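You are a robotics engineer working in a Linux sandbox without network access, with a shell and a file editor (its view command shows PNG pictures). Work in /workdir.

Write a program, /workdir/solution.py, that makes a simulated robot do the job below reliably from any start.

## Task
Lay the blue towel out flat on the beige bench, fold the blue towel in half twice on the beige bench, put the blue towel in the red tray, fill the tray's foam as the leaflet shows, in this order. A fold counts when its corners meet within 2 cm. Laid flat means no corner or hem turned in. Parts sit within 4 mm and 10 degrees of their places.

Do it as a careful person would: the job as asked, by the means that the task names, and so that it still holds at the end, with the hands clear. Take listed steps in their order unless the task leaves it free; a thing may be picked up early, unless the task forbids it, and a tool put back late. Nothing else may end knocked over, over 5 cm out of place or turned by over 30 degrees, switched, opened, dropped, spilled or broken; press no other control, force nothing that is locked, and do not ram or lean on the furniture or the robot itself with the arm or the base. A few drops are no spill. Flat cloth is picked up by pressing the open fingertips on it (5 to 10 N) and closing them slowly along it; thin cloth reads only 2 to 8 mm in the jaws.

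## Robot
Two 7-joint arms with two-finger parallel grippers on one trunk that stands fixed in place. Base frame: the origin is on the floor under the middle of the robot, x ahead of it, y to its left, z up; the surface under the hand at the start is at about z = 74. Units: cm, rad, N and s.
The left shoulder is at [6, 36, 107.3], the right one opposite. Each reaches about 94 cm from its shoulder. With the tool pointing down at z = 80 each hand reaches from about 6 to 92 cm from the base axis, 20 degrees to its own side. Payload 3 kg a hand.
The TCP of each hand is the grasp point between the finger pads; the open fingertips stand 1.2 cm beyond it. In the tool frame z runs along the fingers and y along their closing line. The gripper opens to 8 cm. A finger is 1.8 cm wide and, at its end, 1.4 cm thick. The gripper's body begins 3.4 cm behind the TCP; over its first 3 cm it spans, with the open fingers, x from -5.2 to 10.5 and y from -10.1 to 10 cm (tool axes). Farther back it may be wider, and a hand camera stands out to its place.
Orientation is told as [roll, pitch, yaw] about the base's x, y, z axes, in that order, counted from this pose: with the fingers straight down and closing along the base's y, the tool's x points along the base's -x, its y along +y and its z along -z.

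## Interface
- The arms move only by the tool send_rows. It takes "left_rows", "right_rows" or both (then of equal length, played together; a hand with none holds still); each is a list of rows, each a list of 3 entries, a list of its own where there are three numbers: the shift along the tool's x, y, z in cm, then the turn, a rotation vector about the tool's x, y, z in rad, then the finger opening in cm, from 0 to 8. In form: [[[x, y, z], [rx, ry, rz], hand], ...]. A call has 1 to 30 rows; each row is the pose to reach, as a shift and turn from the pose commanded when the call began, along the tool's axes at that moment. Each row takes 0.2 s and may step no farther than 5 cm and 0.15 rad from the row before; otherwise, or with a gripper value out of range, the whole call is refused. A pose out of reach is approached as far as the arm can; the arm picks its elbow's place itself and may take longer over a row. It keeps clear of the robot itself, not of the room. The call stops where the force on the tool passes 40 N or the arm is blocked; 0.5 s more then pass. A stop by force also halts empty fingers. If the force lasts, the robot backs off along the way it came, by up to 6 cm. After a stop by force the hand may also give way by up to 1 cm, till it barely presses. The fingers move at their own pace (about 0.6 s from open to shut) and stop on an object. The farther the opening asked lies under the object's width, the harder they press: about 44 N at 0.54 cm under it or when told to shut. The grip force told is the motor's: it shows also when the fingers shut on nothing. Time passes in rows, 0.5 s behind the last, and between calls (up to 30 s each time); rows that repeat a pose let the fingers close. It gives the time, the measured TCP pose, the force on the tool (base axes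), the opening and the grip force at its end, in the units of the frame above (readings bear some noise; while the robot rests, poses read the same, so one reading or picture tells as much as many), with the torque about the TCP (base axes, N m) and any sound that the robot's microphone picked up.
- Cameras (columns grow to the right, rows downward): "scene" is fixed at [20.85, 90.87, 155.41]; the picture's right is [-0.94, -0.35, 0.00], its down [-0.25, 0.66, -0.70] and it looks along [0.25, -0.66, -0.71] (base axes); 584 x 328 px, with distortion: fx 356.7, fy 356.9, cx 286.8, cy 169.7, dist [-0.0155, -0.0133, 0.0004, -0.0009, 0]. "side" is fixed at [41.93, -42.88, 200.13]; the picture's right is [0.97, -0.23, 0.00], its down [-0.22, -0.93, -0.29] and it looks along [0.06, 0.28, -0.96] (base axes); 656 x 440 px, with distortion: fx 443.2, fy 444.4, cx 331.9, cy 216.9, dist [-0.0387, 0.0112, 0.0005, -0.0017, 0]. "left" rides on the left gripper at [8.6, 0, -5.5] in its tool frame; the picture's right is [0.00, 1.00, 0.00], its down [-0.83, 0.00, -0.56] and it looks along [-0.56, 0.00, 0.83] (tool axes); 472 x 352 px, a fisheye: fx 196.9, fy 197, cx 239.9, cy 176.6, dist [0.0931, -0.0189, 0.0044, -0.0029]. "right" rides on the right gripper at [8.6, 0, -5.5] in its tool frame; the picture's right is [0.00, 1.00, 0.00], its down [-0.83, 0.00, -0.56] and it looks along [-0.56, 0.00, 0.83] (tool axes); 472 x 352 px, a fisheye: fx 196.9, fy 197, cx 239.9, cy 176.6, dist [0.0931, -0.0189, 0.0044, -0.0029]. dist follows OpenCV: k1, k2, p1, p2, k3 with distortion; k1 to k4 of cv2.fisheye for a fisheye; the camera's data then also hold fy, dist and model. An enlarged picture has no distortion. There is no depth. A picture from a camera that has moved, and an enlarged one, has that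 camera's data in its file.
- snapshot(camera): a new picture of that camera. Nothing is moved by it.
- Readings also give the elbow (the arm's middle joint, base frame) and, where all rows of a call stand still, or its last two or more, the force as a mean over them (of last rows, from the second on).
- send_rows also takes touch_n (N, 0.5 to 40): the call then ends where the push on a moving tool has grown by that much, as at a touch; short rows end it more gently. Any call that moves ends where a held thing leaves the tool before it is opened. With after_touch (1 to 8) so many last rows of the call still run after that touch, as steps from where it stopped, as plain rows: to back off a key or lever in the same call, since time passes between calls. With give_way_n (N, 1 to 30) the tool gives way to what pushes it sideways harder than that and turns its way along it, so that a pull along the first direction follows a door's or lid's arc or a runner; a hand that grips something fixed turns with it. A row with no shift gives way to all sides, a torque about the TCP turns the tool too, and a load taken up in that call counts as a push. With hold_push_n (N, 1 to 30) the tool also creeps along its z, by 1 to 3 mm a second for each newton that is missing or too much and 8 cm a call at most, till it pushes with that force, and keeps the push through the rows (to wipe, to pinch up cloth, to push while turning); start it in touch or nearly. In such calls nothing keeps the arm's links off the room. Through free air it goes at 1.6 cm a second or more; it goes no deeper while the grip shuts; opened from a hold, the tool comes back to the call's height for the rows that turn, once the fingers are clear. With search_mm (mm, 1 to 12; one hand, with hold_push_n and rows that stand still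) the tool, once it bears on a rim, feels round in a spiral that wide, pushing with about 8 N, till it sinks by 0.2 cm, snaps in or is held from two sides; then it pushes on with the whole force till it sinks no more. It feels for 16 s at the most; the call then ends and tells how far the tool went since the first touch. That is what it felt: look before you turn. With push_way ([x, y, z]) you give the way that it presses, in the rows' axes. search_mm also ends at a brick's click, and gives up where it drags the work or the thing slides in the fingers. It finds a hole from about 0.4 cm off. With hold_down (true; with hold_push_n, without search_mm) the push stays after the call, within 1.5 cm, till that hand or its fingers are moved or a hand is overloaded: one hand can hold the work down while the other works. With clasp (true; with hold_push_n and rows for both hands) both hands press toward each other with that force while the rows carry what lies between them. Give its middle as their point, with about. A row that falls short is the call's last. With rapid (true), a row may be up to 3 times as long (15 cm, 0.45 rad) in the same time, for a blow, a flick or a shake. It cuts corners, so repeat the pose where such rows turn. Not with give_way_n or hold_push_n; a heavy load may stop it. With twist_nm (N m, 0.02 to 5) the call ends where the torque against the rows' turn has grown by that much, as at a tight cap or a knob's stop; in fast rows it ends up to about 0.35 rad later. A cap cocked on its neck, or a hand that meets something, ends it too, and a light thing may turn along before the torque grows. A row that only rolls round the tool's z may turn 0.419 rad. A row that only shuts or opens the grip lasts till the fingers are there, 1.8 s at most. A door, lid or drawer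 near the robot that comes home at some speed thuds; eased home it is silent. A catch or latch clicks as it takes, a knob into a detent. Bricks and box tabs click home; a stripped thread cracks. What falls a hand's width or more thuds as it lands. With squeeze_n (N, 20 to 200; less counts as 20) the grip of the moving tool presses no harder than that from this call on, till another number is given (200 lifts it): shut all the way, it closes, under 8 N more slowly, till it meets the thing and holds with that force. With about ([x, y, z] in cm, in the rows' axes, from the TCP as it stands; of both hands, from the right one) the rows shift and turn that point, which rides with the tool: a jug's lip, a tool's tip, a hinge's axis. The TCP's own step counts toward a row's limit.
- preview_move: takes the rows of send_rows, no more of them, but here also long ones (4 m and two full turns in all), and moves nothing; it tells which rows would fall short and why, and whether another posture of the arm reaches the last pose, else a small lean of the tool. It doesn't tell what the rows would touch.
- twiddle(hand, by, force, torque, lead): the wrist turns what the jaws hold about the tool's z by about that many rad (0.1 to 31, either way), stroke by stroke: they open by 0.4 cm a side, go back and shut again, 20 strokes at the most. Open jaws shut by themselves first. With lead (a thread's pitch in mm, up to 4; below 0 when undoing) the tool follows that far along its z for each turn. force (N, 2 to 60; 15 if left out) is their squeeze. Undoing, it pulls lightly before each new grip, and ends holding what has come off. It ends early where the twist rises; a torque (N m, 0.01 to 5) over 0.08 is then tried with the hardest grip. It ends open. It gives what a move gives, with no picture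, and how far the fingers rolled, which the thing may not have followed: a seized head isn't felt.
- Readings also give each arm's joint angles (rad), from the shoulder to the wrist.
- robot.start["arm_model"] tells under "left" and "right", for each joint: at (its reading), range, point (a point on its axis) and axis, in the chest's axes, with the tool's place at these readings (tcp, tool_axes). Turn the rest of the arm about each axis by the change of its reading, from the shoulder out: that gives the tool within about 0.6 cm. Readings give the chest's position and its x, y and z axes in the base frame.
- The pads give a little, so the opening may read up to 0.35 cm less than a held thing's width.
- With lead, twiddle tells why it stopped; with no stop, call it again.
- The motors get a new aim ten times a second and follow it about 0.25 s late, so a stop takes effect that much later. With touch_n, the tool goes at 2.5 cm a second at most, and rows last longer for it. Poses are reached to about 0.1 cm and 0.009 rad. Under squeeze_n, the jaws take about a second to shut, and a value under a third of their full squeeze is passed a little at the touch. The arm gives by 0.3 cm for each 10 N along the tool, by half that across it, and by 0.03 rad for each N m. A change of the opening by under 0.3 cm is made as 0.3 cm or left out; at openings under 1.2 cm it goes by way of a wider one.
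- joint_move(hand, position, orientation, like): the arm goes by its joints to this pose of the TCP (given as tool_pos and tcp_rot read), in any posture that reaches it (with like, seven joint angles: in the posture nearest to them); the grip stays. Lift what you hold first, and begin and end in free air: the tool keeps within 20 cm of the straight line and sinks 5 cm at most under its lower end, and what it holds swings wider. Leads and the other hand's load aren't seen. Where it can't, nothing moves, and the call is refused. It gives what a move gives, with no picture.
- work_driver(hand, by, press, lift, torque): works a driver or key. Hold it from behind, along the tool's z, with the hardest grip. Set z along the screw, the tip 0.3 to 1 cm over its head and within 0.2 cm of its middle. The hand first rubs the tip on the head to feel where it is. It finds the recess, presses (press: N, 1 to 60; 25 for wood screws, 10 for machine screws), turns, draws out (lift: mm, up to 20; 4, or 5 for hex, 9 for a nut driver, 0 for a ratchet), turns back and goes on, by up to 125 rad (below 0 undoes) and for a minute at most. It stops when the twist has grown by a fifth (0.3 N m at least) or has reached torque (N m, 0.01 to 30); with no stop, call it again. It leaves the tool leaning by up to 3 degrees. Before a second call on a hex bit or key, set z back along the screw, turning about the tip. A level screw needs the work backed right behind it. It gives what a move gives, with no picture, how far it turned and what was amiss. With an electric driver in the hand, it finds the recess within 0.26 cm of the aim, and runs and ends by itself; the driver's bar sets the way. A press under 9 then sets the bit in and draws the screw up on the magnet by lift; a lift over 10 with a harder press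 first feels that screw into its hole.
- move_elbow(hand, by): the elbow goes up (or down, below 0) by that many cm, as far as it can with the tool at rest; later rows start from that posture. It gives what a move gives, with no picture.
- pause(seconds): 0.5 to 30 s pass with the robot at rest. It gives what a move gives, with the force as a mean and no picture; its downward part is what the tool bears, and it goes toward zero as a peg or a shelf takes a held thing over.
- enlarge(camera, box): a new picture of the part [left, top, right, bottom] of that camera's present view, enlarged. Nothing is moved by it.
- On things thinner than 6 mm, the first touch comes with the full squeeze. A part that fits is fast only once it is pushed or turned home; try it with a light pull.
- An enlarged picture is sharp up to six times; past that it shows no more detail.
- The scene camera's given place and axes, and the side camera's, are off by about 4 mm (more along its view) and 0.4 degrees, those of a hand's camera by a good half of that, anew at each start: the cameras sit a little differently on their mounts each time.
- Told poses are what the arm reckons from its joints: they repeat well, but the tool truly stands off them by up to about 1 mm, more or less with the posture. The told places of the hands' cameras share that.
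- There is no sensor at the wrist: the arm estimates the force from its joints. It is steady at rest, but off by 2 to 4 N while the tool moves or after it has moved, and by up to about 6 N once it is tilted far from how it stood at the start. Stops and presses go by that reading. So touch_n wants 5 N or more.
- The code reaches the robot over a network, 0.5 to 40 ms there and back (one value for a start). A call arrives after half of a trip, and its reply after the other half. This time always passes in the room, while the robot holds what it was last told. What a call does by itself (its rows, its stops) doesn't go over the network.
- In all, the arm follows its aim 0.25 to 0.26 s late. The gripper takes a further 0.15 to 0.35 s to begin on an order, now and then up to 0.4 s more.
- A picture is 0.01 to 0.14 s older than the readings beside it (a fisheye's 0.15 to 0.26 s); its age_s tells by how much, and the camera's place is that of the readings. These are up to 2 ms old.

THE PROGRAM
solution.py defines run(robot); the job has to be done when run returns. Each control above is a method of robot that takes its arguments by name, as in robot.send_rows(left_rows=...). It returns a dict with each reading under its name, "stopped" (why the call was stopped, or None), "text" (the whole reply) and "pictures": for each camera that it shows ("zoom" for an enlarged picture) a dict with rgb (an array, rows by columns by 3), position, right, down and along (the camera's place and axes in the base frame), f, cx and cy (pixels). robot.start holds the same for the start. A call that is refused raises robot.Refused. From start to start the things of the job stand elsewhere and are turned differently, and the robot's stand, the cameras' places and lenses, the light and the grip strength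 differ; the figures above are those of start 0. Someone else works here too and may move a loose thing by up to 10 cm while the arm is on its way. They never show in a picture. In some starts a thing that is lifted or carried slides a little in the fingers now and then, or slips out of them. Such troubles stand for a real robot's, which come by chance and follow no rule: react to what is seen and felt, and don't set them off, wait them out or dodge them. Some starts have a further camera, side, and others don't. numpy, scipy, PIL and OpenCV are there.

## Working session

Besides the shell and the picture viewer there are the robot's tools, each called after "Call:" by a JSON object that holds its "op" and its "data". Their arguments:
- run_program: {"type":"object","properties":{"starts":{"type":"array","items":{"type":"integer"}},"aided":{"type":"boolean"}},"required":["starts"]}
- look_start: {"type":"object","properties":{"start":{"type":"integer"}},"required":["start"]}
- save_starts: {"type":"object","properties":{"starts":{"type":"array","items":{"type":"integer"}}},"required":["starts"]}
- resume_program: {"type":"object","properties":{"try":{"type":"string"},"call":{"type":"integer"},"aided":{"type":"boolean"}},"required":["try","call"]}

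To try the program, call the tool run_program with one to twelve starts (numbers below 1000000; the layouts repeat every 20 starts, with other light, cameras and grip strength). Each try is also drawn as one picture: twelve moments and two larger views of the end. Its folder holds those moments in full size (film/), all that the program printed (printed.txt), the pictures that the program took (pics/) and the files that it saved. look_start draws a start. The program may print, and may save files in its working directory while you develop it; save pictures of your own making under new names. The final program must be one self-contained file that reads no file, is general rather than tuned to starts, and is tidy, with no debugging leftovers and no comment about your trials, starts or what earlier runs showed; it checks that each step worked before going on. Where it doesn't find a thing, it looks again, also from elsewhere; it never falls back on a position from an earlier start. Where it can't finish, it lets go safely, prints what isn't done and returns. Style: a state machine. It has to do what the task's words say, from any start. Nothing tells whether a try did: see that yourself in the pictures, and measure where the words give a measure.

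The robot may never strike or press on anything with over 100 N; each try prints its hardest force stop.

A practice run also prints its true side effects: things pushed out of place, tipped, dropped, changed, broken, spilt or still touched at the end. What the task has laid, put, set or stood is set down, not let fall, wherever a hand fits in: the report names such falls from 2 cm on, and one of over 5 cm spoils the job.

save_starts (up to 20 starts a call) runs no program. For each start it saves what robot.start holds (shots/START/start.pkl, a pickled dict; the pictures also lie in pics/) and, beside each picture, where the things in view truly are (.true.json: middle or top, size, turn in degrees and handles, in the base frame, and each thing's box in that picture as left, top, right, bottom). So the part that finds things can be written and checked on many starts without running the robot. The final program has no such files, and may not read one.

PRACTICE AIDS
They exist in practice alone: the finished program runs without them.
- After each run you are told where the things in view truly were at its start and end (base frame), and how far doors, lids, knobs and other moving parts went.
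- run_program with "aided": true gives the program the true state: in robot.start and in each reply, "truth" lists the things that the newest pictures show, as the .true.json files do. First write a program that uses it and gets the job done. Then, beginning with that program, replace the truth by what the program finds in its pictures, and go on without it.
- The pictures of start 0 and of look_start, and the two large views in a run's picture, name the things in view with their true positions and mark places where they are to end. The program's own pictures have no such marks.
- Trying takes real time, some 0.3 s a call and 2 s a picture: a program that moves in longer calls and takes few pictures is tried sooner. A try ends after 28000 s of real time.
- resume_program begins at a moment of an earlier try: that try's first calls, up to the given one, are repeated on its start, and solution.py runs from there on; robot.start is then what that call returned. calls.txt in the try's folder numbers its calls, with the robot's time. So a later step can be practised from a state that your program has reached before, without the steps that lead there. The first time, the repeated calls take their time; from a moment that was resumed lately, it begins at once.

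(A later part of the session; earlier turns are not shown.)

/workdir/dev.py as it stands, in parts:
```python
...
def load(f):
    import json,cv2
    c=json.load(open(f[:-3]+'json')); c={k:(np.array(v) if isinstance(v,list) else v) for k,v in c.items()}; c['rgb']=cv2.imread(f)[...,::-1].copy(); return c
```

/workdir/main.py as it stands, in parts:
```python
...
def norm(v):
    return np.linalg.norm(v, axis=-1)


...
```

```bash
cd /workdir && cat src/3_parts.py src/5_job.py devrun.py dev.py build.py solution.py lg.sh last.py heapshow.py
```

```text
# ---------------------------------------------------------------- the bench and its rigid things

class Bench:
    """What is known of the bench, and the handling of the tray and the parts on it."""

    def __init__(self, rig):
        self.rig = rig
        self.paper, self.parts, self.seated = {}, {}, []
        self.tray = self.home = self.leaflet = self.edge = self.end = None
        self.heap = np.zeros((0, 3))

    # ----- finding things

    def survey(self):
        rig = self.rig
        rig.move(**{h: way(z=112) for h in HANDS})
        rig.move(left=rig.overhead("left", (48, 42), 126))
        for station in ((48, -12), (50, -35), (58, 5)):
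            rig.move(hold=1, right=rig.overhead("right", station, 126))
            view = TopView(rig.robot.snapshot(camera="right")["pictures"]["right"], (55, -10), (32, 50), 76, 0.2)
            self.paper["right"] = bench_colour(view)
            reds = view.patches(is_tray(*view.tint(self.paper["right"])), 250, gap=1.0)
            if reds:
                break
        need(reds, "the tray is not in sight")
        self.tray = vec(*(reds[0].mean(0) - vec(4, 0)), BENCH_Z, 0)
        self.find_tray()
        self.home = self.tray.copy()
        rig.move(hold=1, left=rig.overhead("left", self.tray[:2] + vec(-6, 61), 120))
        view = rig.look("left", self.tray[:2] + vec(0, 65), (27, 34))
        self.paper["left"] = bench_colour(view)
        self.edge, self.end, self.leaflet = find_bench(view, self.paper["left"], self.tray)

    def find_tray(self):
        """Places the tray by its red rim, from above."""
        for offset in ((-5, 0), (-2, 8), (-2, -8)):
            self.rig.move(hold=1, right=[way(z=max(90, self.rig.pos["right"][2])),
                                         self.rig.overhead("right", self.tray[:2] + offset, 120)])
            view = self.rig.look("right", self.tray, (28, 24), 77)
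            for rim in view.patches(is_tray(*view.tint(self.paper["right"])), 250, gap=1.5)[:1]:
                pose, misfit = view.match(rim, TRAY, BENCH_Z, np.arange(-0.6, 0.61, 0.1))
                self.tray = pose
                if misfit < 0.5:
                    return
        raise Setback("the tray's rim is not in sight")

    def spot_parts(self, hand, view, wanted):
        """The wanted parts that stand on the bench in a view."""
        foot = view.eye[:2] + (view.xy - view.eye[:2]) * (view.eye[2] - BENCH_Z) / (view.eye[2] - view.z)
        hidden = view.silhouette(posed(LEAFLET, self.leaflet), 0.3) | view.silhouette(posed(TRAY, self.tray), 0.3)
        found = find_parts(view, self.paper[hand], hidden, {part: BENCH_Z for part in wanted})
        return {part: pose for part, pose in found.items() if self.edge < pose[0] < self.edge + 50 and pose[1] < self.end}

    def find_loose(self, wanted):
        """Searches the bench from above for parts that are not in the foam."""
        missing = set(wanted)
        side = self.home[1] + 11.5
        for x, y in ((14, 50), (17, 22), (8, 64), (22, 40), (8, 5)):
            self.withdraw("right")
            self.rig.move(hold=1, left=[way(z=max(90, self.rig.pos["left"][2])),
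                                        self.rig.overhead("left", (self.edge + x, side + y), 116)])
            for centre in grid(self.edge + vec(11, 29), side + y + vec(-12, 12)).reshape(-1, 2):
                view = self.rig.look("left", centre, (12, 15), 77, 0.07)
                for part, pose in self.spot_parts("left", view, self.loose()).items():
                    if (np.abs(view.cast(pose[:3] + vec(0, 0, 4)) - centre) < vec(11.5, 14.5)).all():
                        self.parts[part] = pose
                        missing.discard(part)
            if not missing:
                return
        raise Setback("not found standing: " + ", ".join(part.name for part in missing))

    def loose(self):
        return [part for part in LEAFLET_ORDER if part not in self.seated]

    # ----- planning

    def obstacles(self, but=None):
        others = [posed(part.body, pose) for part, pose in self.parts.items() if part is not but]
        return np.vstack([posed(LEAFLET, self.leaflet), posed(TRAY, self.tray), self.heap, *others])

    def stance(self, hand, part, pose, hold, play):
        """The best waypoint to have a part at a pose between the fingers: (merit, room, waypoint)."""
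        twist, tip, level = hold
        obstacles, period = self.obstacles(part), part.period or np.pi / 12
        obstacles = obstacles[np.argsort(norm(obstacles[:, :2] - pose[:2]))[:900]]
        options = []
        for yaw in wrap(pose[3] + twist, period) + period * np.arange(-int(5 / period), int(5 / period) + 1):
            grasp = way(pose, pose[2] + level, yaw, leaning(towards(yaw), tip), part.width(twist) + 2 * play)
            if strain(hand, grasp) < 8:
                clear = room(grasp, obstacles)
                options.append((min(clear, 1.5, 3 * clear) - strain(hand, grasp), clear, grasp))
        return max(options, key=lambda option: option[0], default=(-np.inf, -np.inf, None))

    def plan(self, hand, part, goal, shallow=False):
        """Waypoints to take a part and to set it down at a goal, and the least room at either."""
        plans, highest = [], part.waist + 0.35
        for twist, tip in product((0, np.pi / 2) if part is BITS else (0,), (0, 0.35, 0.7) if part is OIL else (0, 0.3, -0.3)):
            lowest = max(2.4 if goal[2] == BENCH_Z else 3.35 + 0.6 * abs(tip), part.waist - 0.9, part.height - 3.3 / np.cos(tip))
            for level in [highest] if shallow else np.linspace(lowest, highest, 1 + int((highest - lowest) / 0.3 + 0.5)):
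                take = self.stance(hand, part, self.parts[part], (twist, tip, level), 0.5 if shallow else 0.8)
                put = self.stance(hand, part, goal, (twist, tip, level), 0.45)
                merit = take[0] + put[0] - 0.3 * twist - 2 * abs(tip) - (4 if part is OIL else 1.5) * level
                plans.append((merit, take[2], put[2], min(take[1], put[1])))
        _, grasp, put, clear = max(plans, key=lambda plan: plan[0])
        need(grasp is not None and put is not None, f"the {part.name} is out of reach")
        return grasp, put, clear

    def free_spot(self, hand, part, xs, ys):
        """A handy place in a region that keeps a part away from the others."""
        spots = grid(np.arange(*xs), np.arange(*ys)).reshape(-1, 2)
        gaps = [norm(spots - pose[:2]) - 3 * (OIL in (part, other)) for other, pose in self.parts.items() if other is not part]
        merit = np.minimum(np.min(gaps, 0), 10) - 0.03 * norm(spots - self.parts[part][:2])
        merit -= 0.5 * np.maximum(37 - norm(spots - SHOULDER[hand][:2]), 0)
        return vec(*spots[merit.argmax()], BENCH_Z, 0)

    def track(self, hand, goal, obstacles, radius):
        """Level points to a goal, over the bench and, where that is cheap, round what stands on it."""
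        start = self.rig.aim[hand][:2]
        vias = grid(self.edge + np.arange(4, 28, 3), np.linspace(start[1], goal[1], 7)).reshape(-1, 2)
        sheet, best = posed(LEAFLET[:22], self.leaflet)[:, :2], (np.inf, None)
        for via in ((start + goal[:2]) / 2, *vias):
            line = np.vstack([np.linspace(a, b, 2 + int(norm(b - a) / 2.5))[1:] for a, b in ((start, via), (via, goal[:2]))])
            tops = ((norm(line[:, None] - obstacles[:, :2]) < radius) * (obstacles[:, 2] - BENCH_Z)).max(1)
            toll = 1 + 0.6 * tops + np.maximum(35 - norm(line - SHOULDER[hand][:2]), 0)
            toll += np.maximum(10 - norm(line[:, None] - sheet).min(1), 0)
            cost = toll @ norm(np.diff(line, axis=0, prepend=[start]))
            best = min(best, (cost, np.vstack([start, line])), key=lambda option: option[0])
        return best[1]

    def travel(self, hand, goal, lowest, part=None):
        """Takes a hand, and the part in it, over a waypoint: at the lowest height, or as much higher as is needed."""
        start, obstacles = self.rig.aim[hand], self.obstacles(part)
        below, radius = (start[2] - self.parts[part][2], part.body[:, 0].max() + 3) if part else (0, 0)
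        line = self.track(hand, goal, obstacles[len(LEAFLET)::3], radius)
        run = np.r_[0, np.cumsum(norm(np.diff(line, axis=0)) + 1e-3)]
        poses = start + np.outer(run / run[-1], goal - start)
        poses[:, :2], poses[:, 2], poses[:, 6] = line, lowest, self.rig.width[hand]
        for pose in poses:
            pose[2] = max(lowest, obstacles[norm(obstacles[:, :2] - pose[:2]) < radius, 2].max(initial=0) + below + 1.2)
            if part and box_distance(pose[:2] - self.tray[:2], (20, 14)) < 0:
                pose[2] = max(pose[2], BENCH_Z + below + 4.2)
            while room(pose, obstacles) < 1.2 and pose[2] < lowest + 14:
                pose[2] += 1
        poses[:, 2] = (poses[:, 2] - 0.8 * np.abs(run[:, None] - run)).max(1)
        poses[:, 2], poses[:, 6] = np.maximum(poses[:, 2], start[2] - 0.8 * run), start[6]
        if not part:
            poses = [poses[0], *(in_reach(hand, pose) for pose in poses[:0:-2][::-1]), way(z=lowest)]
        self.rig.move(step=4.9, hold=1, **{hand: poses})

    def withdraw(self, hand):
        """Takes an empty hand up and out to its own side."""
        y = self.home[1] + (66 if hand == "left" else -8)
        rest = way((self.edge + 12, y), 104, 0, (0, 0), 8)
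        if norm(self.rig.aim[hand][:3] - rest[:3]) > 1:
            self.rig.move(**{hand: [way(z=max(90, self.rig.aim[hand][2])), way(z=max(96, self.rig.aim[hand][2])), rest]})

    # ----- handling parts

    def inspect(self, hand, part, goal):
        """Looks at a part and what is round it from close above, with the hand turned to take it."""
        rig = self.rig
        grasp = self.plan(hand, part, goal)[0]
        for _ in range(4):
            if rig.aim[hand][6] < 8:
                rig.fingers(**{hand: 8})
            self.travel(hand, way(grasp, 87, grasp[3], (0, 0), 8), 87)
            view = rig.look(hand, grasp, 8, 77, 0.05)
            found = self.spot_parts(hand, view, self.loose())
            need(part in found, f"the {part.name} is not where it was")
            self.parts.update({p: pose for p, pose in found.items() if p is part or norm(pose[:2] - grasp[:2]) < 7})
            rims = view.patches(is_towel(*view.tint(self.paper[hand])), 15)
            self.heap = np.vstack([self.heap[:0], *(np.c_[rim, np.full(len(rim), z)][::8] for rim in rims for z in (76.5, 78.5))])
            before, grasp = grasp, self.plan(hand, part, goal)[0]
            if norm(grasp[:2] - before[:2]) < 1.5 and abs(grasp[3] - before[3]) < 0.6:
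                return

    def take(self, hand, part, goal, shallow=False):
        """Grips a part; gives the waypoint at which to set it down."""
        rig = self.rig
        grasp, put, clear = self.plan(hand, part, goal, shallow)
        print('take', hand[0], part.name[:3], '%.1f' % clear, np.round(grasp[:6], 1), np.round(put[3], 1), end=' ') #DEV
        need(clear > -0.5 or shallow, f"no room to take the {part.name}")
        rig.move(**{hand: [way(grasp, 87, grasp[3], grasp[4:6], 8), way(z=BENCH_Z + part.height + 2, grip=grasp[6])]})
        need(rig.attempt(step=1.5, options={"touch_n": 8}, **{hand: grasp}) or rig.pos[hand][2] < grasp[2] + 0.25,
             f"a finger met something by the {part.name}")
        rig.fingers({"squeeze_n": 40}, **{hand: [0, 0]})
        self.check_held(hand, part, put)
        return put

    def check_held(self, hand, part, put):
        need(abs(self.rig.width[hand] - put[6] + 1) < 0.5, f"the {part.name} is not in the fingers")

    def let_go(self, hand, opening):
        self.rig.fingers(**{hand: [opening] * 3})
        self.rig.move(**{hand: in_reach(hand, self.rig.aim[hand] * [1, 1, 0, 1, 1, 1, 1] + [0, 0, 87, 0, 0, 0, 0])})

    def set_down(self, hand, part, put, goal):
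        rig = self.rig
        self.check_held(hand, part, put)
        if rig.aim[hand][2] > put[2] + 1.9:
            rig.move(**{hand: way(z=put[2] + 1.7)})
        rig.attempt(step=0.4, options={"touch_n": 6}, **{hand: way(z=put[2] - 0.3)})
        print('set %.2f' % (rig.pos[hand][2] - put[2]), rig.width[hand]) #DEV
        self.parts[part] = goal
        self.let_go(hand, put[6])

    def shift(self, hand, part, goal):
        """Stands a part elsewhere on the bench; one that leans on the towel is first eased away by its very top."""
        self.inspect(hand, part, goal)
        pose = self.parts[part]
        if norm(self.heap[:, :2] - pose[:2]).min(initial=np.inf) < part.width() / 2 + 1:
            obstacles = self.obstacles(part)[:, :2]
            aside = vec(*max(pose[:2] + 4 * COMPASS.T, key=lambda xy: norm(obstacles - xy).min()), *pose[2:])
            put = self.take(hand, part, aside, shallow=True)
            put[3:6] = self.rig.aim[hand][3:6]
            self.rig.move(step=1.0, **{hand: [way(z=put[2] + 0.5), way(put)]})
            self.set_down(hand, part, put, aside)
            self.inspect(hand, part, goal)
        put = self.take(hand, part, goal)
        self.travel(hand, put, put[2] + 1.5, part)
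        self.set_down(hand, part, put, goal)

    # ----- the tray and its foam

    def slide_tray(self, goal):
        """Draws the tray to a place by the middle of its right wall."""
        rig = self.rig
        start, end = (posed([1.0, -11.2, 2.3], pose) for pose in (self.tray, goal))
        self.travel("right", way(start, 88, self.tray[3], (0, 0), 8), 88)
        rig.move(right=way(z=79.5, grip=3.4))
        need(rig.attempt(step=1.0, options={"touch_n": 8}, right=way(z=start[2])), "a finger met the tray's rim")
        rig.fingers({"squeeze_n": 40}, right=[0, 0])
        need(0.1 < rig.width["right"] < 1.5, "the tray's wall is not in the fingers")
        rig.move(step=0.8, turn=0.04, hold=1, right=way(end, yaw=goal[3]))
        self.let_go("right", 3.0)
        self.tray = goal.copy()
        self.find_tray()
        need(norm(self.tray[:2] - goal[:2]) < 1.5, "the tray did not follow")

    def gauge_foam(self):
        """Fits the foam's pose and the right camera's seat to views of the empty pockets from several sides."""
        rig, views = self.rig, []
        middle = posed([-11, 0, 0], self.tray)[:2]
        for yaw, offset, z in ((0, 4, 92), (0, 0, 83), (1.5, 4, 90), (2.7, 3, 87)):
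            rig.move(hold=2, right=way(middle + towards(yaw) * offset, max(z, 87 if self.seated else 0), yaw, (0, 0), 8))
            view = rig.look("right", middle, (6.5, 11), FOAM_Z, 0.04)
            rays = pocket_rays(view, self.tray, self.loose())
            if rays:
                views.append((view.eye, rays, rig.axes["right"]))
        need(len(views) > 2, "the foam's pockets are not in sight")

        def misfit(p):
            tray, errors = vec(p[0], p[1], BENCH_Z, p[2]), [(p[3:] + rig.trim["right"]) * np.repeat([0.7, 30], 3)]
            for eye, rays, axes in views:
                turn = Rotation.from_rotvec(axes @ p[6:]).as_matrix()
                errors.append(pocket_misfit(eye + axes @ p[3:6], {k: r @ turn.T for k, r in rays.items()}, tray))
            return np.concatenate(errors)

        fit = least_squares(misfit, np.r_[self.tray[[0, 1, 3]], np.zeros(6)], loss="soft_l1", f_scale=0.03, x_scale="jac", max_nfev=30)
        print('gauge', fit.x, '%.3f' % np.median(np.abs(fit.fun))) #DEV
        need(np.median(np.abs(fit.fun)) < 0.07, "the foam's pockets do not match")
        self.tray[[0, 1, 3]] = fit.x[:3]
        rig.trim["right"] = rig.trim["right"] + fit.x[3:]

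    def insert(self, part):
        """Takes a part from the bench and seats it in its pocket."""
        rig = self.rig
        self.inspect("right", part, pocket_of(part, self.tray))
        put = self.take("right", part, pocket_of(part, self.tray))
        self.travel("right", put, put[2] + 1.0, part)
        self.check_held("right", part, put)
        rig.move(hold=1, right=way(z=put[2] + FOAM_Z - POCKET_Z + 1.0))
        rig.attempt(step=0.3, options={"touch_n": 8}, right=way(z=put[2] - 0.4))
        print('in', rig.pos['right'] - put[:3], rig.width['right']) #DEV
        if rig.pos["right"][2] > put[2] + 0.9:
            rig.attempt(hold=9, options={"hold_push_n": 10, "search_mm": 5, "push_way": (-rig.axes["right"][2]).tolist()}, right=way())
            print('  search', rig.pos['right'] - put[:3], rig.force['right'], rig.width['right']) #DEV
        self.parts[part] = pocket_of(part, self.tray)
        self.seated.append(part)
        self.let_go("right", put[6])
# ---------------------------------------------------------------- the job

class Job:
    """The states of the job; each does its step and names the next."""

    def __init__(self, robot):
        self.rig = Rig(robot)
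        self.bench = Bench(self.rig)
        self.towel = Towel(self.rig, self.bench)

    def survey(self):
        self.bench.survey()
        return "clear"

    def clear(self):
        """Stands the parts that are in the towel's way farther off."""
        bench = self.bench
        bench.find_loose(bench.loose())
        limit = bench.home[1] + 53
        for part in sorted(bench.parts, key=lambda p: -p.height):
            if bench.parts[part][1] - part.width() / 2 < limit:
                spot = bench.free_spot("left", part, (bench.edge + 4, bench.leaflet[0] - 7), (limit + 4, bench.end - 4))
                bench.shift("left", part, spot)
        bench.withdraw("left")
        return "make_room"

    def make_room(self):
        bench, towel = self.bench, self.towel
        bench.slide_tray(bench.home - vec(0, 7, 0, 0))
        side = bench.tray[1] + 11.5
        towel.lane = side + 19.2
        bench.heap = bench.heap[:0]
        towel.centre = vec(bench.edge + 22, side + 26)
        towel.ready(ELBOW_OUT)
        return "spread"
import sys,traceback,pickle,os
import main
from main import *
from dev import Spy
def guard(robot,go):
    r=Spy(robot)
    try:
        j=Job(r); j.r=r; go(j,r)
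    except Setback as e: print('ABORT',e)
    except Exception: print(traceback.format_exc())
def save(j,r):
    b,t=j.bench,j.towel
    S=dict(aim={h:a.copy() for h,a in j.rig.aim.items()},trim=j.rig.trim,mount=j.rig.mount,bench={k:v for k,v in vars(b).items() if k not in('rig','parts','seated')},parts={p.name:q for p,q in b.parts.items()},seated=[p.name for p in b.seated],towel=dict(centre=t.centre,lane=t.lane))
    pickle.dump(S,open('state%d.pkl'%r.n,'wb')); return '@%d t%.0f'%(r.n,r.t)
def restore(j,run,n):
    S=pickle.load(open('/workdir/runs/%s_start%d/state%d.pkl'%(run,j.r.no,n),'rb')); P={p.name:p for p in LEAFLET_ORDER}
    j.rig.aim,j.rig.trim,j.rig.mount=S['aim'],S['trim'],S['mount']; vars(j.bench).update(S['bench']); vars(j.towel).update(S['towel'])
    j.bench.parts={P[k]:q for k,q in S['parts'].items()}; j.bench.seated=[P[k] for k in S['seated']]
def variant(V):
    p='/workdir/tmp/count'; n=int(open(p).read()); open(p,'w').write(str(n+1)); print('variant',n,V[n%len(V)]); return V[n%len(V)]
def flatinfo(j,r,tag,rim):
    R=Rectangle(rim); r.tw(tag); r.keep(tag,(rim,j.towel.last.rgb.astype(np.uint8),j.towel.last.origin))
    C=[R.centre+R.u*a*R.size[0]/2+R.v*b*R.size[1]/2 for a,b in((-1,1),(-1,-1),(1,-1),(1,1))]
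    print('   F',folds_shown(rim),R.size,'fill %.3f'%(area(rim)/R.size.prod()),'gaps',np.round([norm(rim-c).min() for c in C],1),'c',R.centre-[r.edge,j.towel.lane],'%.2f'%heading(R.u),save(j,r)); return R
def retry(j,f,n=3):
    for k in range(n):
        try: return f()
        except Setback as e:
            print('SETBACK',e)
            if k==n-1: raise
            for h in HANDS: j.rig.fingers(**{h:min(8,max(j.rig.aim[h][6],j.rig.width[h]+1))}); j.rig.attempt(**{h:way(z=max(88,j.rig.aim[h][2]))})
import re,sys,os,time,pickle
import numpy as np
np.set_printoptions(precision=2,suppress=True,legacy='1.25',linewidth=200)
class Spy:
    """logs every call"""
    def __init__(s,robot):
        s._r=robot; s.start=robot.start; s.Refused=robot.Refused; s.truth={}; s.n=0; s.t0=time.time(); s.t=0
        s.f=open('calls.log','w',buffering=1); s._see(robot.start)
        s.no=int(re.findall(r'start(\d+)',os.getcwd())[-1])
        s.T=pickle.load(open('/workdir/data/truth.pkl','rb'))[s.no%20]
        s.edge=s.T['beige bench_top']['top'][0]-23.75; s.ty=s.T['red tray']['centre'][1]+11.5; s.o=np.array([s.edge,s.ty,74])
        if 'left' not in s.start.get('pictures',{}) or 'right' not in s.start['pictures']:
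            s.start=dict(s.start); s.start['pictures']={}
            for c in('left','right'): q=robot.snapshot(camera=c); s._see(q); s.start['pictures'].update(q['pictures'])
            s.start.setdefault('arm_model',pickle.load(open('/workdir/shots/0/start.pkl','rb'))['arm_model'])
        sys.stdout=open('log.txt','w',buffering=1)
    def _see(s,r):
        for t in r.get('truth',[]): s.truth[t['name']+('_top' if 'top' in t else '')]=t
    def __getattr__(s,name):
        fn=getattr(s._r,name)
        def call(**kw):
            r=fn(**kw); s._see(r); s.n+=1
            o=' '.join(f'{k}={v}' for k,v in kw.items() if not k.endswith('rows'))
            hs=[h for h in('left','right') if h+'_rows' in kw or kw.get('hand')==h]
            l=f"{s.n} {name} {o}"
            if 'left_tool_pos' in r:
                s.t=r['time']; l+=f" t{r['time']}"
                for h in hs: l+=f" |{h[0]}{len(kw.get(h+'_rows',[]))} {r[h+'_tool_pos']} {np.round(r[h+'_tcp_rot'],2).tolist()} w{r[h+'_gripper_width']} F{r[h+'_ft_force']} q{np.round(r[h+'_joint angles'],1).tolist()}"
            known=('tool_pos','tcp_rot','ft_force','torque:','gripper_width','grip_force','joint angles','elbow:','joints allow','chest ','time:','mean force','stops so far','stops so')
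            ex=[x for x in r['text'].split('\n') if x.strip() and not any(k in x for k in known)] if name not in('snapshot','enlarge') else []
            if ex:
                l+=' !! '+' / '.join(ex)
                if name!='preview_move' and 'changed by as much' not in ex[0] and 'since the first touch' not in ex[0]: print(f'  !!{s.n}',re.sub(r' out of reach, approached as far as the arm can| \(the readings are from after the stop\)|; the commanded pose is now the measured one|the force on the tool passed its| \(1 is at the shoulder\)','',' / '.join(ex))[:150])
            s.f.write(l.replace(', ',',')+'\n')
            return r
        return call
    def tw(s,tag):
        t=s.truth.get('blue towel')
        if t: print(f"[{tag}] #{s.n} t{s.t:.0f}/{time.time()-s.t0:.0f}",' '.join('(%.1f %.1f %.1f)'%tuple(np.array(c)-s.o) for c in t.get('own_corners')),t.get('lies_open'),'top %.1f'%(t.get('top_z')-74),s.meet())
        else: print(f"[{tag}] #{s.n} t{s.t:.0f}/{time.time()-s.t0:.0f}")
    def meet(s):
        o=s.own(); d=sorted(np.linalg.norm(o[i]-o[k]) for i in range(4) for k in range(i))
        return 'MEET %.1f'%d[-1] if d[-1]<8 else 'meet %.1f'%d[1] if d[1]<8 else ''
    def own(s): return np.array(s.truth['blue towel']['own_corners'])[:,:2]
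    def keep(s,name,obj): pickle.dump((obj,s.truth),open(name+'.pkl','wb'))

def load(f):
    import json,cv2
    c=json.load(open(f[:-3]+'json')); c={k:(np.array(v) if isinstance(v,list) else v) for k,v in c.items()}; c['rgb']=cv2.imread(f)[...,::-1].copy(); return c
import glob,sys,re
src='\n\n'.join(open(f).read().rstrip()+'\n' for f in sorted(glob.glob('/workdir/src/*.py')))
open('/workdir/main.py','w').write(src)
if 'final' in sys.argv:
    out=''.join(l for l in src.splitlines(True) if '#DEV' not in l and 'DBG' not in l)
    open('/workdir/solution.py','w').write(out)
import sys
sys.path.insert(0,'/workdir')
from devrun import *
def run(robot): guard(robot,go)
def go(j,r):
    t=j.towel; rig=j.rig; n={158:100,153:69,144:105,151:82,159:95}[r.no]; restore(j,'041',n)
    V=variant([[(0,.33,4.6,.4,1.6),(-10,0,4.6,.3,1.6),(10,0,7.5,.3,1.6)],[(0,0,8,.0,1.2),(-11,.33,7,.2,1.2),(11,0,3,.4,1.2)]])
    v=rig.look('right',t.centre,21,74.2); rim=evened(v.patches(is_towel(*v.tint(j.bench.paper['right'])),30)[0])
    box=Rectangle(rim); u=box.u; crease,hem=(box.centre+u*d for d in chord(rim,box.centre,u)); turn=heading(box.v)
    for y,lean,g,depth,ins in V:
        far=way(hem-u*ins+box.v*y,None,np.pi/2+turn,leaning(u,lean),g)
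        rig.move(**t.approach({'right':far})); t.press({'right':far},depth)
        for q in (np.linspace(g,1.4,9)[1:5],np.linspace(g,1.4,9)[5:],[0,0,0]):
            rig.fingers({'squeeze_n':200},right=q); print(' ',rig.width['right'],round(rig.force['right'][2]),end='')
        rig.attempt(step=1,hold=1,right=way(z=77.2)); print(' ->',(y,lean,g,depth),rig.width['right']); rig.shoot('right',far,5,75.5)
        rig.attempt(step=1,right=way(z=76)); rig.fingers(right=[2,3,4,5]); rig.move(right=way(z=80))
#!/bin/bash
for d in $(ls -d runs/$1* | sort -t t -k3 -n); do echo == ${d#runs/}; grep -v '^ *!![0-9]* stops so far[^/]*$' $d/log.txt | sed 's/ *!![0-9]* stops so far[^/]*$//; s/stops so far[^/]*\///' | grep -E "${2:-.}" | cut -c1-${3:-200}; done
import glob,cv2,sys
from mont import mont
# last.py n cols size runs...
n,cols,sz=map(int,sys.argv[1:4]); ims=[]
for d in sys.argv[4:]:
  for dd in sorted(glob.glob(f'runs/{d}*'),key=lambda d:(d[:8],int(d.split('start')[1]))):
    f=sorted(x for x in glob.glob(dd+'/pics/*.png') if '/000_' not in x)[-n:]
    for x in f:
        i=cv2.imread(x); k=sz/max(i.shape[:2]); i=cv2.resize(i,None,fx=k,fy=k,interpolation=cv2.INTER_AREA); cv2.putText(i,dd.split('start')[1]+':'+x.split('/')[-1][:3],(3,14),0,.45,(0,255,255),1); ims.append(i)
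    if n==cols: ims+=[ims[0]*0]*(n-len(f))
cv2.imwrite('tmp/a.png',mont(ims,cols))
import sys,glob,json,pickle
from main import *
from dev import load
from mont import mont
def heapim(cam,centre,own=None,half=17,res=.1,label=''):
    v=TopView(cam,centre,half,74.2,res); paper=np.median(v.rgb[v.seen&(v.rgb[...,2]<v.rgb[...,0]*1.05)&(v.rgb.min(-1)>70)],0)
    rim=evened(v.patches(is_towel(*v.tint(paper)),30)[0]); im=np.ascontiguousarray(np.clip(v.rgb*1.15,0,255).astype(np.uint8)[...,::-1]); px=lambda p:tuple(int(k) for k in (np.array(p[:2])-v.origin)/res)
    for k in tips(rim): cv2.circle(im,px(rim[k]),3,(0,255,255),1)
    H=hems(rim)
    for n,(s,i,j) in enumerate(H[:2]): cv2.line(im,px(rim[i]),px(rim[j]),[(0,0,255),(0,160,255)][n],1)
    if own is not None:
        for n,c in enumerate(own): cv2.putText(im,str(n),px(c),0,.45,(255,255,255),1); cv2.circle(im,px(c),2,(255,255,255),-1)
    cv2.putText(im,label+' '+' '.join('%.1f'%h[0] for h in H[:3]),(2,12),0,.45,(0,0,0),1); return im
if __name__=='__main__':
    T=pickle.load(open('data/truth.pkl','rb')); ims=[]
    for a in sys.argv[1:]:
        run,n=a.split(':'); no=int(run.split('start')[1]); t=T[no%20]['blue towel']
        ims.append(heapim(load(glob.glob(f'runs/{run}/pics/{n}_zoom.png')[0]),t['centre'],t['own_corners'],label=str(no)))
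    cv2.imwrite('tmp/a.png',mont(ims,5))
```

```bash
cd /workdir && cat kin.py; ls runs | tr '\n' ' ' | cut -c1-3000; echo; ls runs/041_start158; ./lg.sh 041_start158; python - <<'E'
import pickle,numpy as np
s=pickle.load(open('shots/0/start.pkl','rb'))
for h in ('left','right'):
    m=s['arm_model'][h]
    print(h, m if not isinstance(m,dict) else {k:(v if k!='joints' else [(j['at'],j['range']) for j in v]) for k,v in m.items()})
E
```

```text
import numpy as np
from scipy.spatial.transform import Rotation as Rot
class Arm:
    def __init__(s,m,chest):
        s.q0=np.array(m['at']); s.ax=np.array(m['axis']); s.ax/=np.linalg.norm(s.ax,axis=1)[:,None]; s.pt=np.array(m['point'])+chest; s.tcp=np.array(m['tcp'])+chest; s.R0=np.array(m['tool_axes']).T; s.rng=np.array(m['range'])
    def fk(s,q):
        R=np.eye(3); t=np.zeros(3); A=[];P=[]
        for a,p,M in zip(s.ax,s.pt,Rot.from_rotvec(s.ax*(q-s.q0)[:,None]).as_matrix()):
            A.append(R@a); P.append(R@p+t); t=t+R@(p-M@p); R=R@M
        p=R@s.tcp+t; A=np.array(A); P=np.array(P)
        return p,R@s.R0,np.vstack([np.cross(A,p-P).T/50,A.T]),P
    def ik(s,p,R,like,wt=np.array([1,1,2,1,2,1,.2])):
        q=np.array(like,float)
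        for i in range(80):
            a,B,J,P=s.fk(q); e=np.r_[(p-a)/50,Rot.from_matrix(R@B.T).as_rotvec()]
            Ji=J.T@np.linalg.inv(J@J.T+1e-4*np.eye(6))
            d=Ji@e+(np.eye(7)-Ji@J)@((like-q)*wt)*(.2 if i<60 else 0)
            q=np.clip(q+d*min(1,.3/np.abs(d).max()),s.rng[:,0]+.1,s.rng[:,1]-.1)
        return q,np.linalg.norm(e)*50
002_start2 003_start2 004_start0 004_start1 004_start2 004_start3 004_start4 004_start5 004_start6 004_start7 004_start8 004_start9 005_start10 005_start11 005_start12 005_start13 005_start14 005_start15 005_start16 005_start17 005_start18 005_start19 006_start13 006_start14 006_start33 006_start34 006_start53 006_start54 007_start34 008_start0 008_start13 008_start15 008_start19 008_start3 008_start9 009_start13 010_start109 010_start29 010_start49 010_start69 010_start89 010_start9 011_start13 011_start28 011_start33 011_start8 012_start113 012_start13 012_start33 012_start53 012_start73 012_start93 013_start13 013_start18 014_start113 014_start13 014_start33 014_start53 014_start73 014_start93 015_start113 015_start13 015_start33 015_start53 015_start73 015_start93 016_start113 016_start13 016_start33 016_start53 016_start73 016_start93 017_start3 018_start113 018_start13 018_start33 018_start53 018_start73 018_start93 019_start93 020_start93 021_start93 022_start93 023_start93 024_start93 025_start93 026_start93 027_start93 028_start93 029_start93 030_start93 031_start93 032_start93 033_start93 034_start113 034_start13 034_start33 034_start53 034_start73 034_start93 035_start13 035_start8 036_start13 036_start8 037_start111 037_start137 037_start22 037_start44 037_start66 037_start89 038_start121 038_start124 038_start125 038_start131 038_start138 038_start139 039_start141 039_start143 039_start144 039_start151 039_start158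 039_start159 040_start141 040_start143 040_start144 040_start151 040_start158 040_start159 041_start140 041_start144 041_start151 041_start153 041_start158 041_start159 042_start158 043_start153 044_start151 045_start153 046_start153 047_start153 048_start153 

calls.log
calls.txt
film
film.png
flat.pkl
fold1.pkl
laid.pkl
log.txt
pics
printed.txt
solution.py
state100.pkl
state116.pkl
state77.pkl
state93.pkl
== 041_start158
take l oil 0.8 [31.9 32.3 78.3  1.3 -0.7  0.2] 0.8   !!20 stopped in row 5 (left hand): the held thing left the tool
SETBACK a move was cut short
take l oil 0.1 [33.8 34.5 78.3  1.3 -0.7  0.2] 0.8 set 0.00 3.1
take l thr 3.2 [41.3 29.6 77.8 -0.2  0.   0. ] 0.0 set -0.08 2.22
take l ear 1.9 [47.1 24.4 77.   0.8 -0.   0. ] -1.6 set 0.01 2.55
[heap] #77 t125/273 (32.0 21.2 0.1) (39.6 18.0 0.1) (39.0 9.3 1.0) (18.5 20.3 0.1) 0.31 top 5.6
@77 t125
  hem 3.4 [array([19.7,  6.3,  1.1, -1.4,  0. ,  0. ]), array([37.5, -2.3,  1.1,  2. , -0. , -0. ])]
  press [(75.35, 9), (75.36, 8)] lifted [0.23, 0.25]
  span 27.6
[laid] #93 t164/470 (25.3 31.0 0.1) (25.4 -2.5 0.1) (-2.1 -2.5 -6.6) (-1.0 30.3 -6.1) 0.81 top 0.8
   F None [26.4  32.13] fill 0.999 gaps [0.2 0.2 0.5 0.4] c [12.29  1.77] 0.01 @93 t164
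  press [(75.37, 5), (75.41, 8)] drawn [array([-2.4,  0.3,  5.8]), array([-3.8,  1.6,  6.1])] -14.5
[flat] #100 t178/516 (35.1 29.2 0.1) (35.4 -4.2 0.1) (1.6 -4.4 0.1) (1.5 28.8 0.1) 1.0 top 0.6
   F 0 [33.1  32.45] fill 1.000 gaps [0.3 0.3 0.1 0.2] c [18.36 -0.04] 0.00 @100 t178
  press [(75.37, 9), (75.38, 10)] lifted [0.23, 0.25]
  span 30.5
[fold1] #116 t209/666 (22.2 29.2 1.3) (22.5 -4.4 0.2) (21.9 -4.7 0.2) (22.2 29.0 1.1) 0.52 top 1.3
   F 1 [16.51 33.1 ] fill 1.001 gaps [0.1 0.1 0.3 0.4] c [14.27 -0.03] -0.01 @116 t209
  press [(75.69, 11)]  !!125 stopped in row 5 (left hand):  limit at 40 N
  press [(75.59, 2), (75.56, 0)]  !!126 stopped in row 1 (left hand):  limit at 40 N
 lifted [0.23, 0.0]
ABORT a hand missed the towel
left {'at': [0.18134, 0.20979, 0.0925, 1.91323, -0.02251, 1.0198, 0.28414], 'range': [[-2.86234, 2.86234], [-1.72788, 1.72788], [-2.86234, 2.86234], [0.10472, 3.03687], [-2.86234, 2.86234], [-0.57596, 3.12414], [-3.64774, 2.07694]], 'point': [[6.0, 36.0, 0.0], [6.0, 36.0, 0.0], [12.47, 34.81, 30.91], [20.24, 32.62, 29.2], [55.84, 22.43, 16.12], [55.84, 22.43, 16.12], [64.29, 19.97, 5.41]], 'axis': [[0.0, 0.0, -1.0], [0.1804, 0.9836, 0.0], [-0.2048, 0.0376, -0.9781], [0.2684, 0.9631, -0.0192], [-0.8179, 0.2384, 0.5237], [0.2798, 0.9601, -0.0001], [0.0001, 0.0, 1.0]], 'slides': [False, False, False, False, False, False, False], 'tcp': [64.29, 19.97, -4.59], 'tool_axes': [[-1.0, -0.0005, 0.0001], [-0.0005, 1.0, 0.0], [-0.0001, 0.0, -1.0]]}
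right {'at': [0.29514, -0.05271, 0.07837, 2.3534, 0.00576, 0.8409, 0.37018], 'range': [[-2.86234, 2.86234], [-1.72788, 1.72788], [-2.86234, 2.86234], [0.10472, 3.03687], [-2.86234, 2.86234], [-0.57596, 3.12414], [-3.64774, 2.07694]], 'point': [[6.0, -36.0, 0.0], [6.0, -36.0, 0.0], [4.41, -36.48, 31.56], [12.08, -33.48, 31.99], [43.87, -21.11, 12.52], [43.87, -21.11, 12.52], [52.08, -17.93, 1.82]], 'axis': [[0.0, 0.0, 1.0], [-0.2909, 0.9568, 0.0], [-0.0504, -0.0153, 0.9986], [-0.3647, 0.9311, -0.0041], [0.6948, 0.2692, -0.667], [-0.3611, 0.9325, 0.0002], [-0.0002, 0.0001, -1.0]], 'slides': [False, False, False, False, False, False, False], 'tcp': [52.07, -17.93, -8.18], 'tool_axes': [[-1.0, 0.0008, 0.0002], [0.0008, 1.0, 0.0001], [-0.0002, 0.0001, -1.0]]}
```

```bash
cd /workdir && sed -n '78,125p' runs/041_start158/calls.log | grep send_rows | sed 's/ F\[[^]]*\]//g' | cut -c1-260 | awk 'NR%3==1'; nproc; free -g | head -2
```

```text
79 send_rows  t130.0 |l21 [44.73,11.39,77.07] [-0.0,0.0,-1.37] w4.01 q[-0.9,1.3,1.3,2.4,-1.6,1.2,0.1] |r21 [62.31,2.81,77.06] [0.0,-0.0,1.98] w4.01 q[-0.2,1.3,1.0,1.5,-1.2,1.1,-0.8]
82 send_rows squeeze_n=200 t140.2 |l7 [44.83,11.3,75.35] [0.0,-0.0,-1.38] w0.46 q[-0.8,1.3,1.2,2.3,-1.7,1.2,0.1] |r7 [62.33,2.86,75.39] [0.01,-0.0,1.97] w0.25 q[-0.2,1.3,1.0,1.5,-1.2,1.1,-0.8]
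85 send_rows  t146.5 |l3 [47.05,18.14,108.96] [-0.0,0.0,-1.57] w0.23 q[-1.2,1.2,2.0,2.3,-1.0,1.7,-0.4] |r3 [47.03,-8.22,109.05] [-0.0,0.0,0.0] w0.25 q[-1.2,0.5,2.0,2.2,-0.5,1.2,1.0]
88 send_rows  t150.3 |l7 [61.02,18.45,107.0] [0.45,0.0,-1.57] w0.23 q[-1.1,1.2,1.8,2.2,-1.5,1.4,-0.4] |r7 [60.99,-8.41,106.96] [-0.0,-0.44,0.0] w0.25 q[-0.9,0.3,1.4,2.1,-0.8,0.8,1.0]
91 send_rows  t161.9 |l14 [45.99,43.0,108.04] [0.0,-0.0,-0.9] w8.0 q[-1.8,1.4,2.1,2.4,-1.1,1.8,-0.2] |r14 [43.95,-9.04,94.01] [0.0,0.01,0.0] w5.05 q[-1.0,0.6,1.6,2.4,-0.7,0.9,1.1]
95 send_rows  t168.0 |l1 [49.69,16.37,76.02] [0.0,0.0,0.0] w0.46 q[-0.8,1.1,1.1,2.3,-1.5,0.9,1.3] |r1 [49.29,-7.61,76.07] [0.0,0.0,0.0] w0.49 q[-0.4,0.8,0.9,2.2,-1.1,0.7,1.3]
98 send_rows  t176.0 |l13 [45.95,42.97,108.0] [0.0,0.0,-0.9] w8.0 q[-1.8,1.3,2.1,2.4,-1.0,1.7,-0.2] |r13 [44.93,-9.52,94.0] [0.0,0.0,0.0] w0.49 q[-1.0,0.5,1.6,2.4,-0.7,0.9,1.1]
102 send_rows  t183.0 |l1 [44.28,19.76,75.96] [0.0,0.0,-1.57] w4.41 q[-1.1,1.3,1.2,2.5,-1.7,1.2,-0.2] |r1 [44.17,-9.79,76.03] [0.01,0.0,1.57] w4.39 q[-0.7,1.1,1.1,2.3,-1.5,0.9,-0.1]
105 send_rows  t189.5 |l4 [44.3,19.77,78.47] [0.0,0.0,-1.57] w0.23 q[-1.2,1.3,1.3,2.5,-1.6,1.2,-0.2] |r4 [44.19,-9.85,78.52] [0.01,-0.0,1.57] w0.25 q[-0.7,1.1,1.2,2.4,-1.4,1.0,-0.1]
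108 send_rows  t193.9 |l2 [51.0,19.67,92.97] [0.0,0.0,-1.57] w0.23 q[-1.2,1.2,1.6,2.3,-1.3,1.4,-0.4] |r2 [50.99,-9.67,92.98] [0.01,-0.0,1.57] w0.25 q[-0.9,1.0,1.5,2.2,-1.1,1.2,-0.3]
111 send_rows  t199.3 |l15 [33.79,20.01,76.45] [-0.1,0.06,-1.57] w0.23 q[-1.2,1.3,1.2,2.7,-1.6,1.2,-0.1] |r15 [33.63,-10.01,76.61] [0.0,-0.0,1.57] w0.25 q[-0.7,1.0,1.2,2.6,-1.6,0.9,0.2]
114 send_rows  t205.6 |l13 [45.9,43.01,108.04] [0.0,-0.0,-0.9] w7.96 q[-1.8,1.3,2.1,2.4,-1.0,1.7,-0.2] |r13 [43.98,-9.98,94.03] [0.0,0.0,1.57] w3.97 q[-1.0,1.0,1.7,2.4,-1.1,1.2,-0.2]
118 send_rows  t215.9 |r1 [46.03,4.89,76.21] [0.0,-0.34,3.14] w4.58 q[-0.3,1.5,1.3,1.8,-1.2,1.3,-1.8]
121 send_rows  t220.2 |r3 [45.75,4.94,79.01] [0.0,-0.34,3.14] w4.58 q[-0.3,1.4,1.3,1.8,-1.1,1.3,-1.8]
125 send_rows  t226.8 |l5 [33.25,5.1,75.59] [0.0,-0.15,-0.01] w4.56 q[-0.3,0.7,0.9,2.5,-1.6,0.6,2.0] |r5 [48.12,4.92,75.56] [0.0,-0.34,3.14] w4.58 q[-0.3,1.4,1.2,1.7,-1.1,1.3,-1.8] !! stopped in row 5 (left hand): the force on the tool passed its limit at 40 N
2
               total        used        free      shared  buff/cache   available
Mem:               3           0           3           0           0           3
```

```bash
cd /workdir && cat runs/041_start158/solution.py; ./lg.sh 041 'flat\]|F 0'; python - <<'E'
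import pickle,numpy as np
T=pickle.load(open('data/truth.pkl','rb'))
for k in range(20):
    t=T[k]; e=t['beige bench_top']['top'][0]-23.75; c=np.array(t['red tray']['centre'][:2]); ty=c[1]+11.5
    b=c+[0,-7]; far=lambda b:np.linalg.norm(b+[12.5,6.7]-[6,36])
    while far(b)>86:
        if b[0]>c[0]-7: b=b+[-.5,0]
        else: b=b+[0,.5]
    print(k,round(e,1),round(ty,1),np.round(b-c,1), [ (n, np.round(v.get('centre'),1).tolist()) for n,v in t.items() if 'leaf' in n])
E
```

```text
import sys
sys.path.insert(0,'/workdir')
from devrun import *
def run(robot): guard(robot,go)
def go(j,r):
    j.survey(); retry(j,j.clear); retry(j,j.make_room); t=j.towel
    rim=t.view(); r.tw('heap'); print(save(j,r)); t.spread(rim); rim=t.view(); flatinfo(j,r,'laid',rim); t.draw_out(rim); rim=t.view(); flatinfo(j,r,'flat',rim)
    t.fold_once(rim); rim=t.view(); flatinfo(j,r,'fold1',rim)
    t.fold_twice(rim,t.lane+8); rim=t.view(13,105); flatinfo(j,r,'fold2',rim)
== 041_start140
== 041_start144
[flat] #89 t153/480 (35.5 29.4 0.8) (36.0 -3.9 0.1) (2.2 -4.7 0.1) (1.8 28.8 0.1) 1.0 top 0.8
   F 0 [33.5  33.19] fill 1.003 gaps [0.2 0.2 0.3 0.2] c [18.55 -0.14] 0.01 @89 t153
== 041_start151
[flat] #66 t114/360 (34.5 28.8 0.5) (35.0 -4.5 0.1) (1.0 -4.8 0.1) (1.2 28.3 0.4) 1.0 top 0.9
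   F 0 [33.2  33.05] fill 1.000 gaps [0.5 0.1 0.3 0.1] c [18.12  0.15] 0.00 @66 t114
== 041_start153
[flat] #53 t94/324 (35.8 28.9 0.2) (36.0 -4.4 0.1) (2.2 -4.9 0.1) (2.1 28.5 0.1) 1.0 top 0.6
   F 0 [33.32 33.12] fill 1.001 gaps [0.3 0.1 0.3 0.1] c [18.83 -0.05] -0.00 @53 t94
== 041_start158
[flat] #100 t178/516 (35.1 29.2 0.1) (35.4 -4.2 0.1) (1.6 -4.4 0.1) (1.5 28.8 0.1) 1.0 top 0.6
   F 0 [33.1  32.45] fill 1.000 gaps [0.3 0.3 0.1 0.2] c [18.36 -0.04] 0.00 @100 t178
== 041_start159
[flat] #79 t138/434 (35.2 29.1 0.2) (35.9 -4.2 0.2) (2.6 -5.0 0.1) (1.9 27.7 0.1) 1.0 top 0.5
   F 0 [33.4  32.89] fill 0.997 gaps [0.7 0.2 0.4 0.2] c [18.67 -0.77] 0.02 @79 t138
0 36.0 -22.5 [-7.  -1.5] [('leaflet', [76.2, 33.4, 88.3])]
1 36.0 -17.5 [-7.  -6.5] [('leaflet', [76.6, 40.8, 88.3])]
2 41.0 -12.5 [-7. -7.] [('leaflet', [81.4, 46.5, 88.3])]
3 46.0 -12.5 [-7.  -1.5] [('leaflet', [84.9, 43.8, 88.3])]
4 46.0 -17.5 [-7.   3.5] [('leaflet', [86.0, 40.6, 88.3])]
5 31.0 -22.5 [-7.  -5.5] [('leaflet', [70.4, 35.9, 88.3])]
6 31.0 -12.5 [ 0. -7.] [('leaflet', [68.3, 44.9, 88.3])]
7 36.0 -22.5 [-7.  -1.5] [('leaflet', [76.3, 35.8, 88.3])]
8 26.0 -12.5 [ 0. -7.] [('leaflet', [64.6, 47.0, 88.3])]
9 36.0 -22.5 [-7.  -1.5] [('leaflet', [76.4, 36.5, 88.3])]
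10 36.0 -22.5 [-7.  -1.5] [('leaflet', [75.8, 32.1, 88.3])]
11 31.0 -27.5 [-7.  -0.5] [('leaflet', [71.4, 31.5, 88.3])]
12 41.0 -22.5 [-7.  3.] [('leaflet', [81.4, 36.5, 88.3])]
13 36.0 -27.5 [-7.   3.5] [('leaflet', [75.8, 31.4, 88.3])]
14 36.0 -17.5 [-7.  -6.5] [('leaflet', [76.3, 36.4, 88.3])]
15 36.0 -7.5 [ 0. -7.] [('leaflet', [72.8, 46.3, 88.3])]
16 41.0 -12.5 [-7. -7.] [('leaflet', [81.9, 45.1, 88.3])]
17 26.0 -12.5 [ 0. -7.] [('leaflet', [64.4, 44.8, 88.3])]
18 26.0 -7.5 [ 0. -7.] [('leaflet', [66.9, 47.7, 88.3])]
19 41.0 -17.5 [-7. -2.] [('leaflet', [80.8, 37.7, 88.3])]
```

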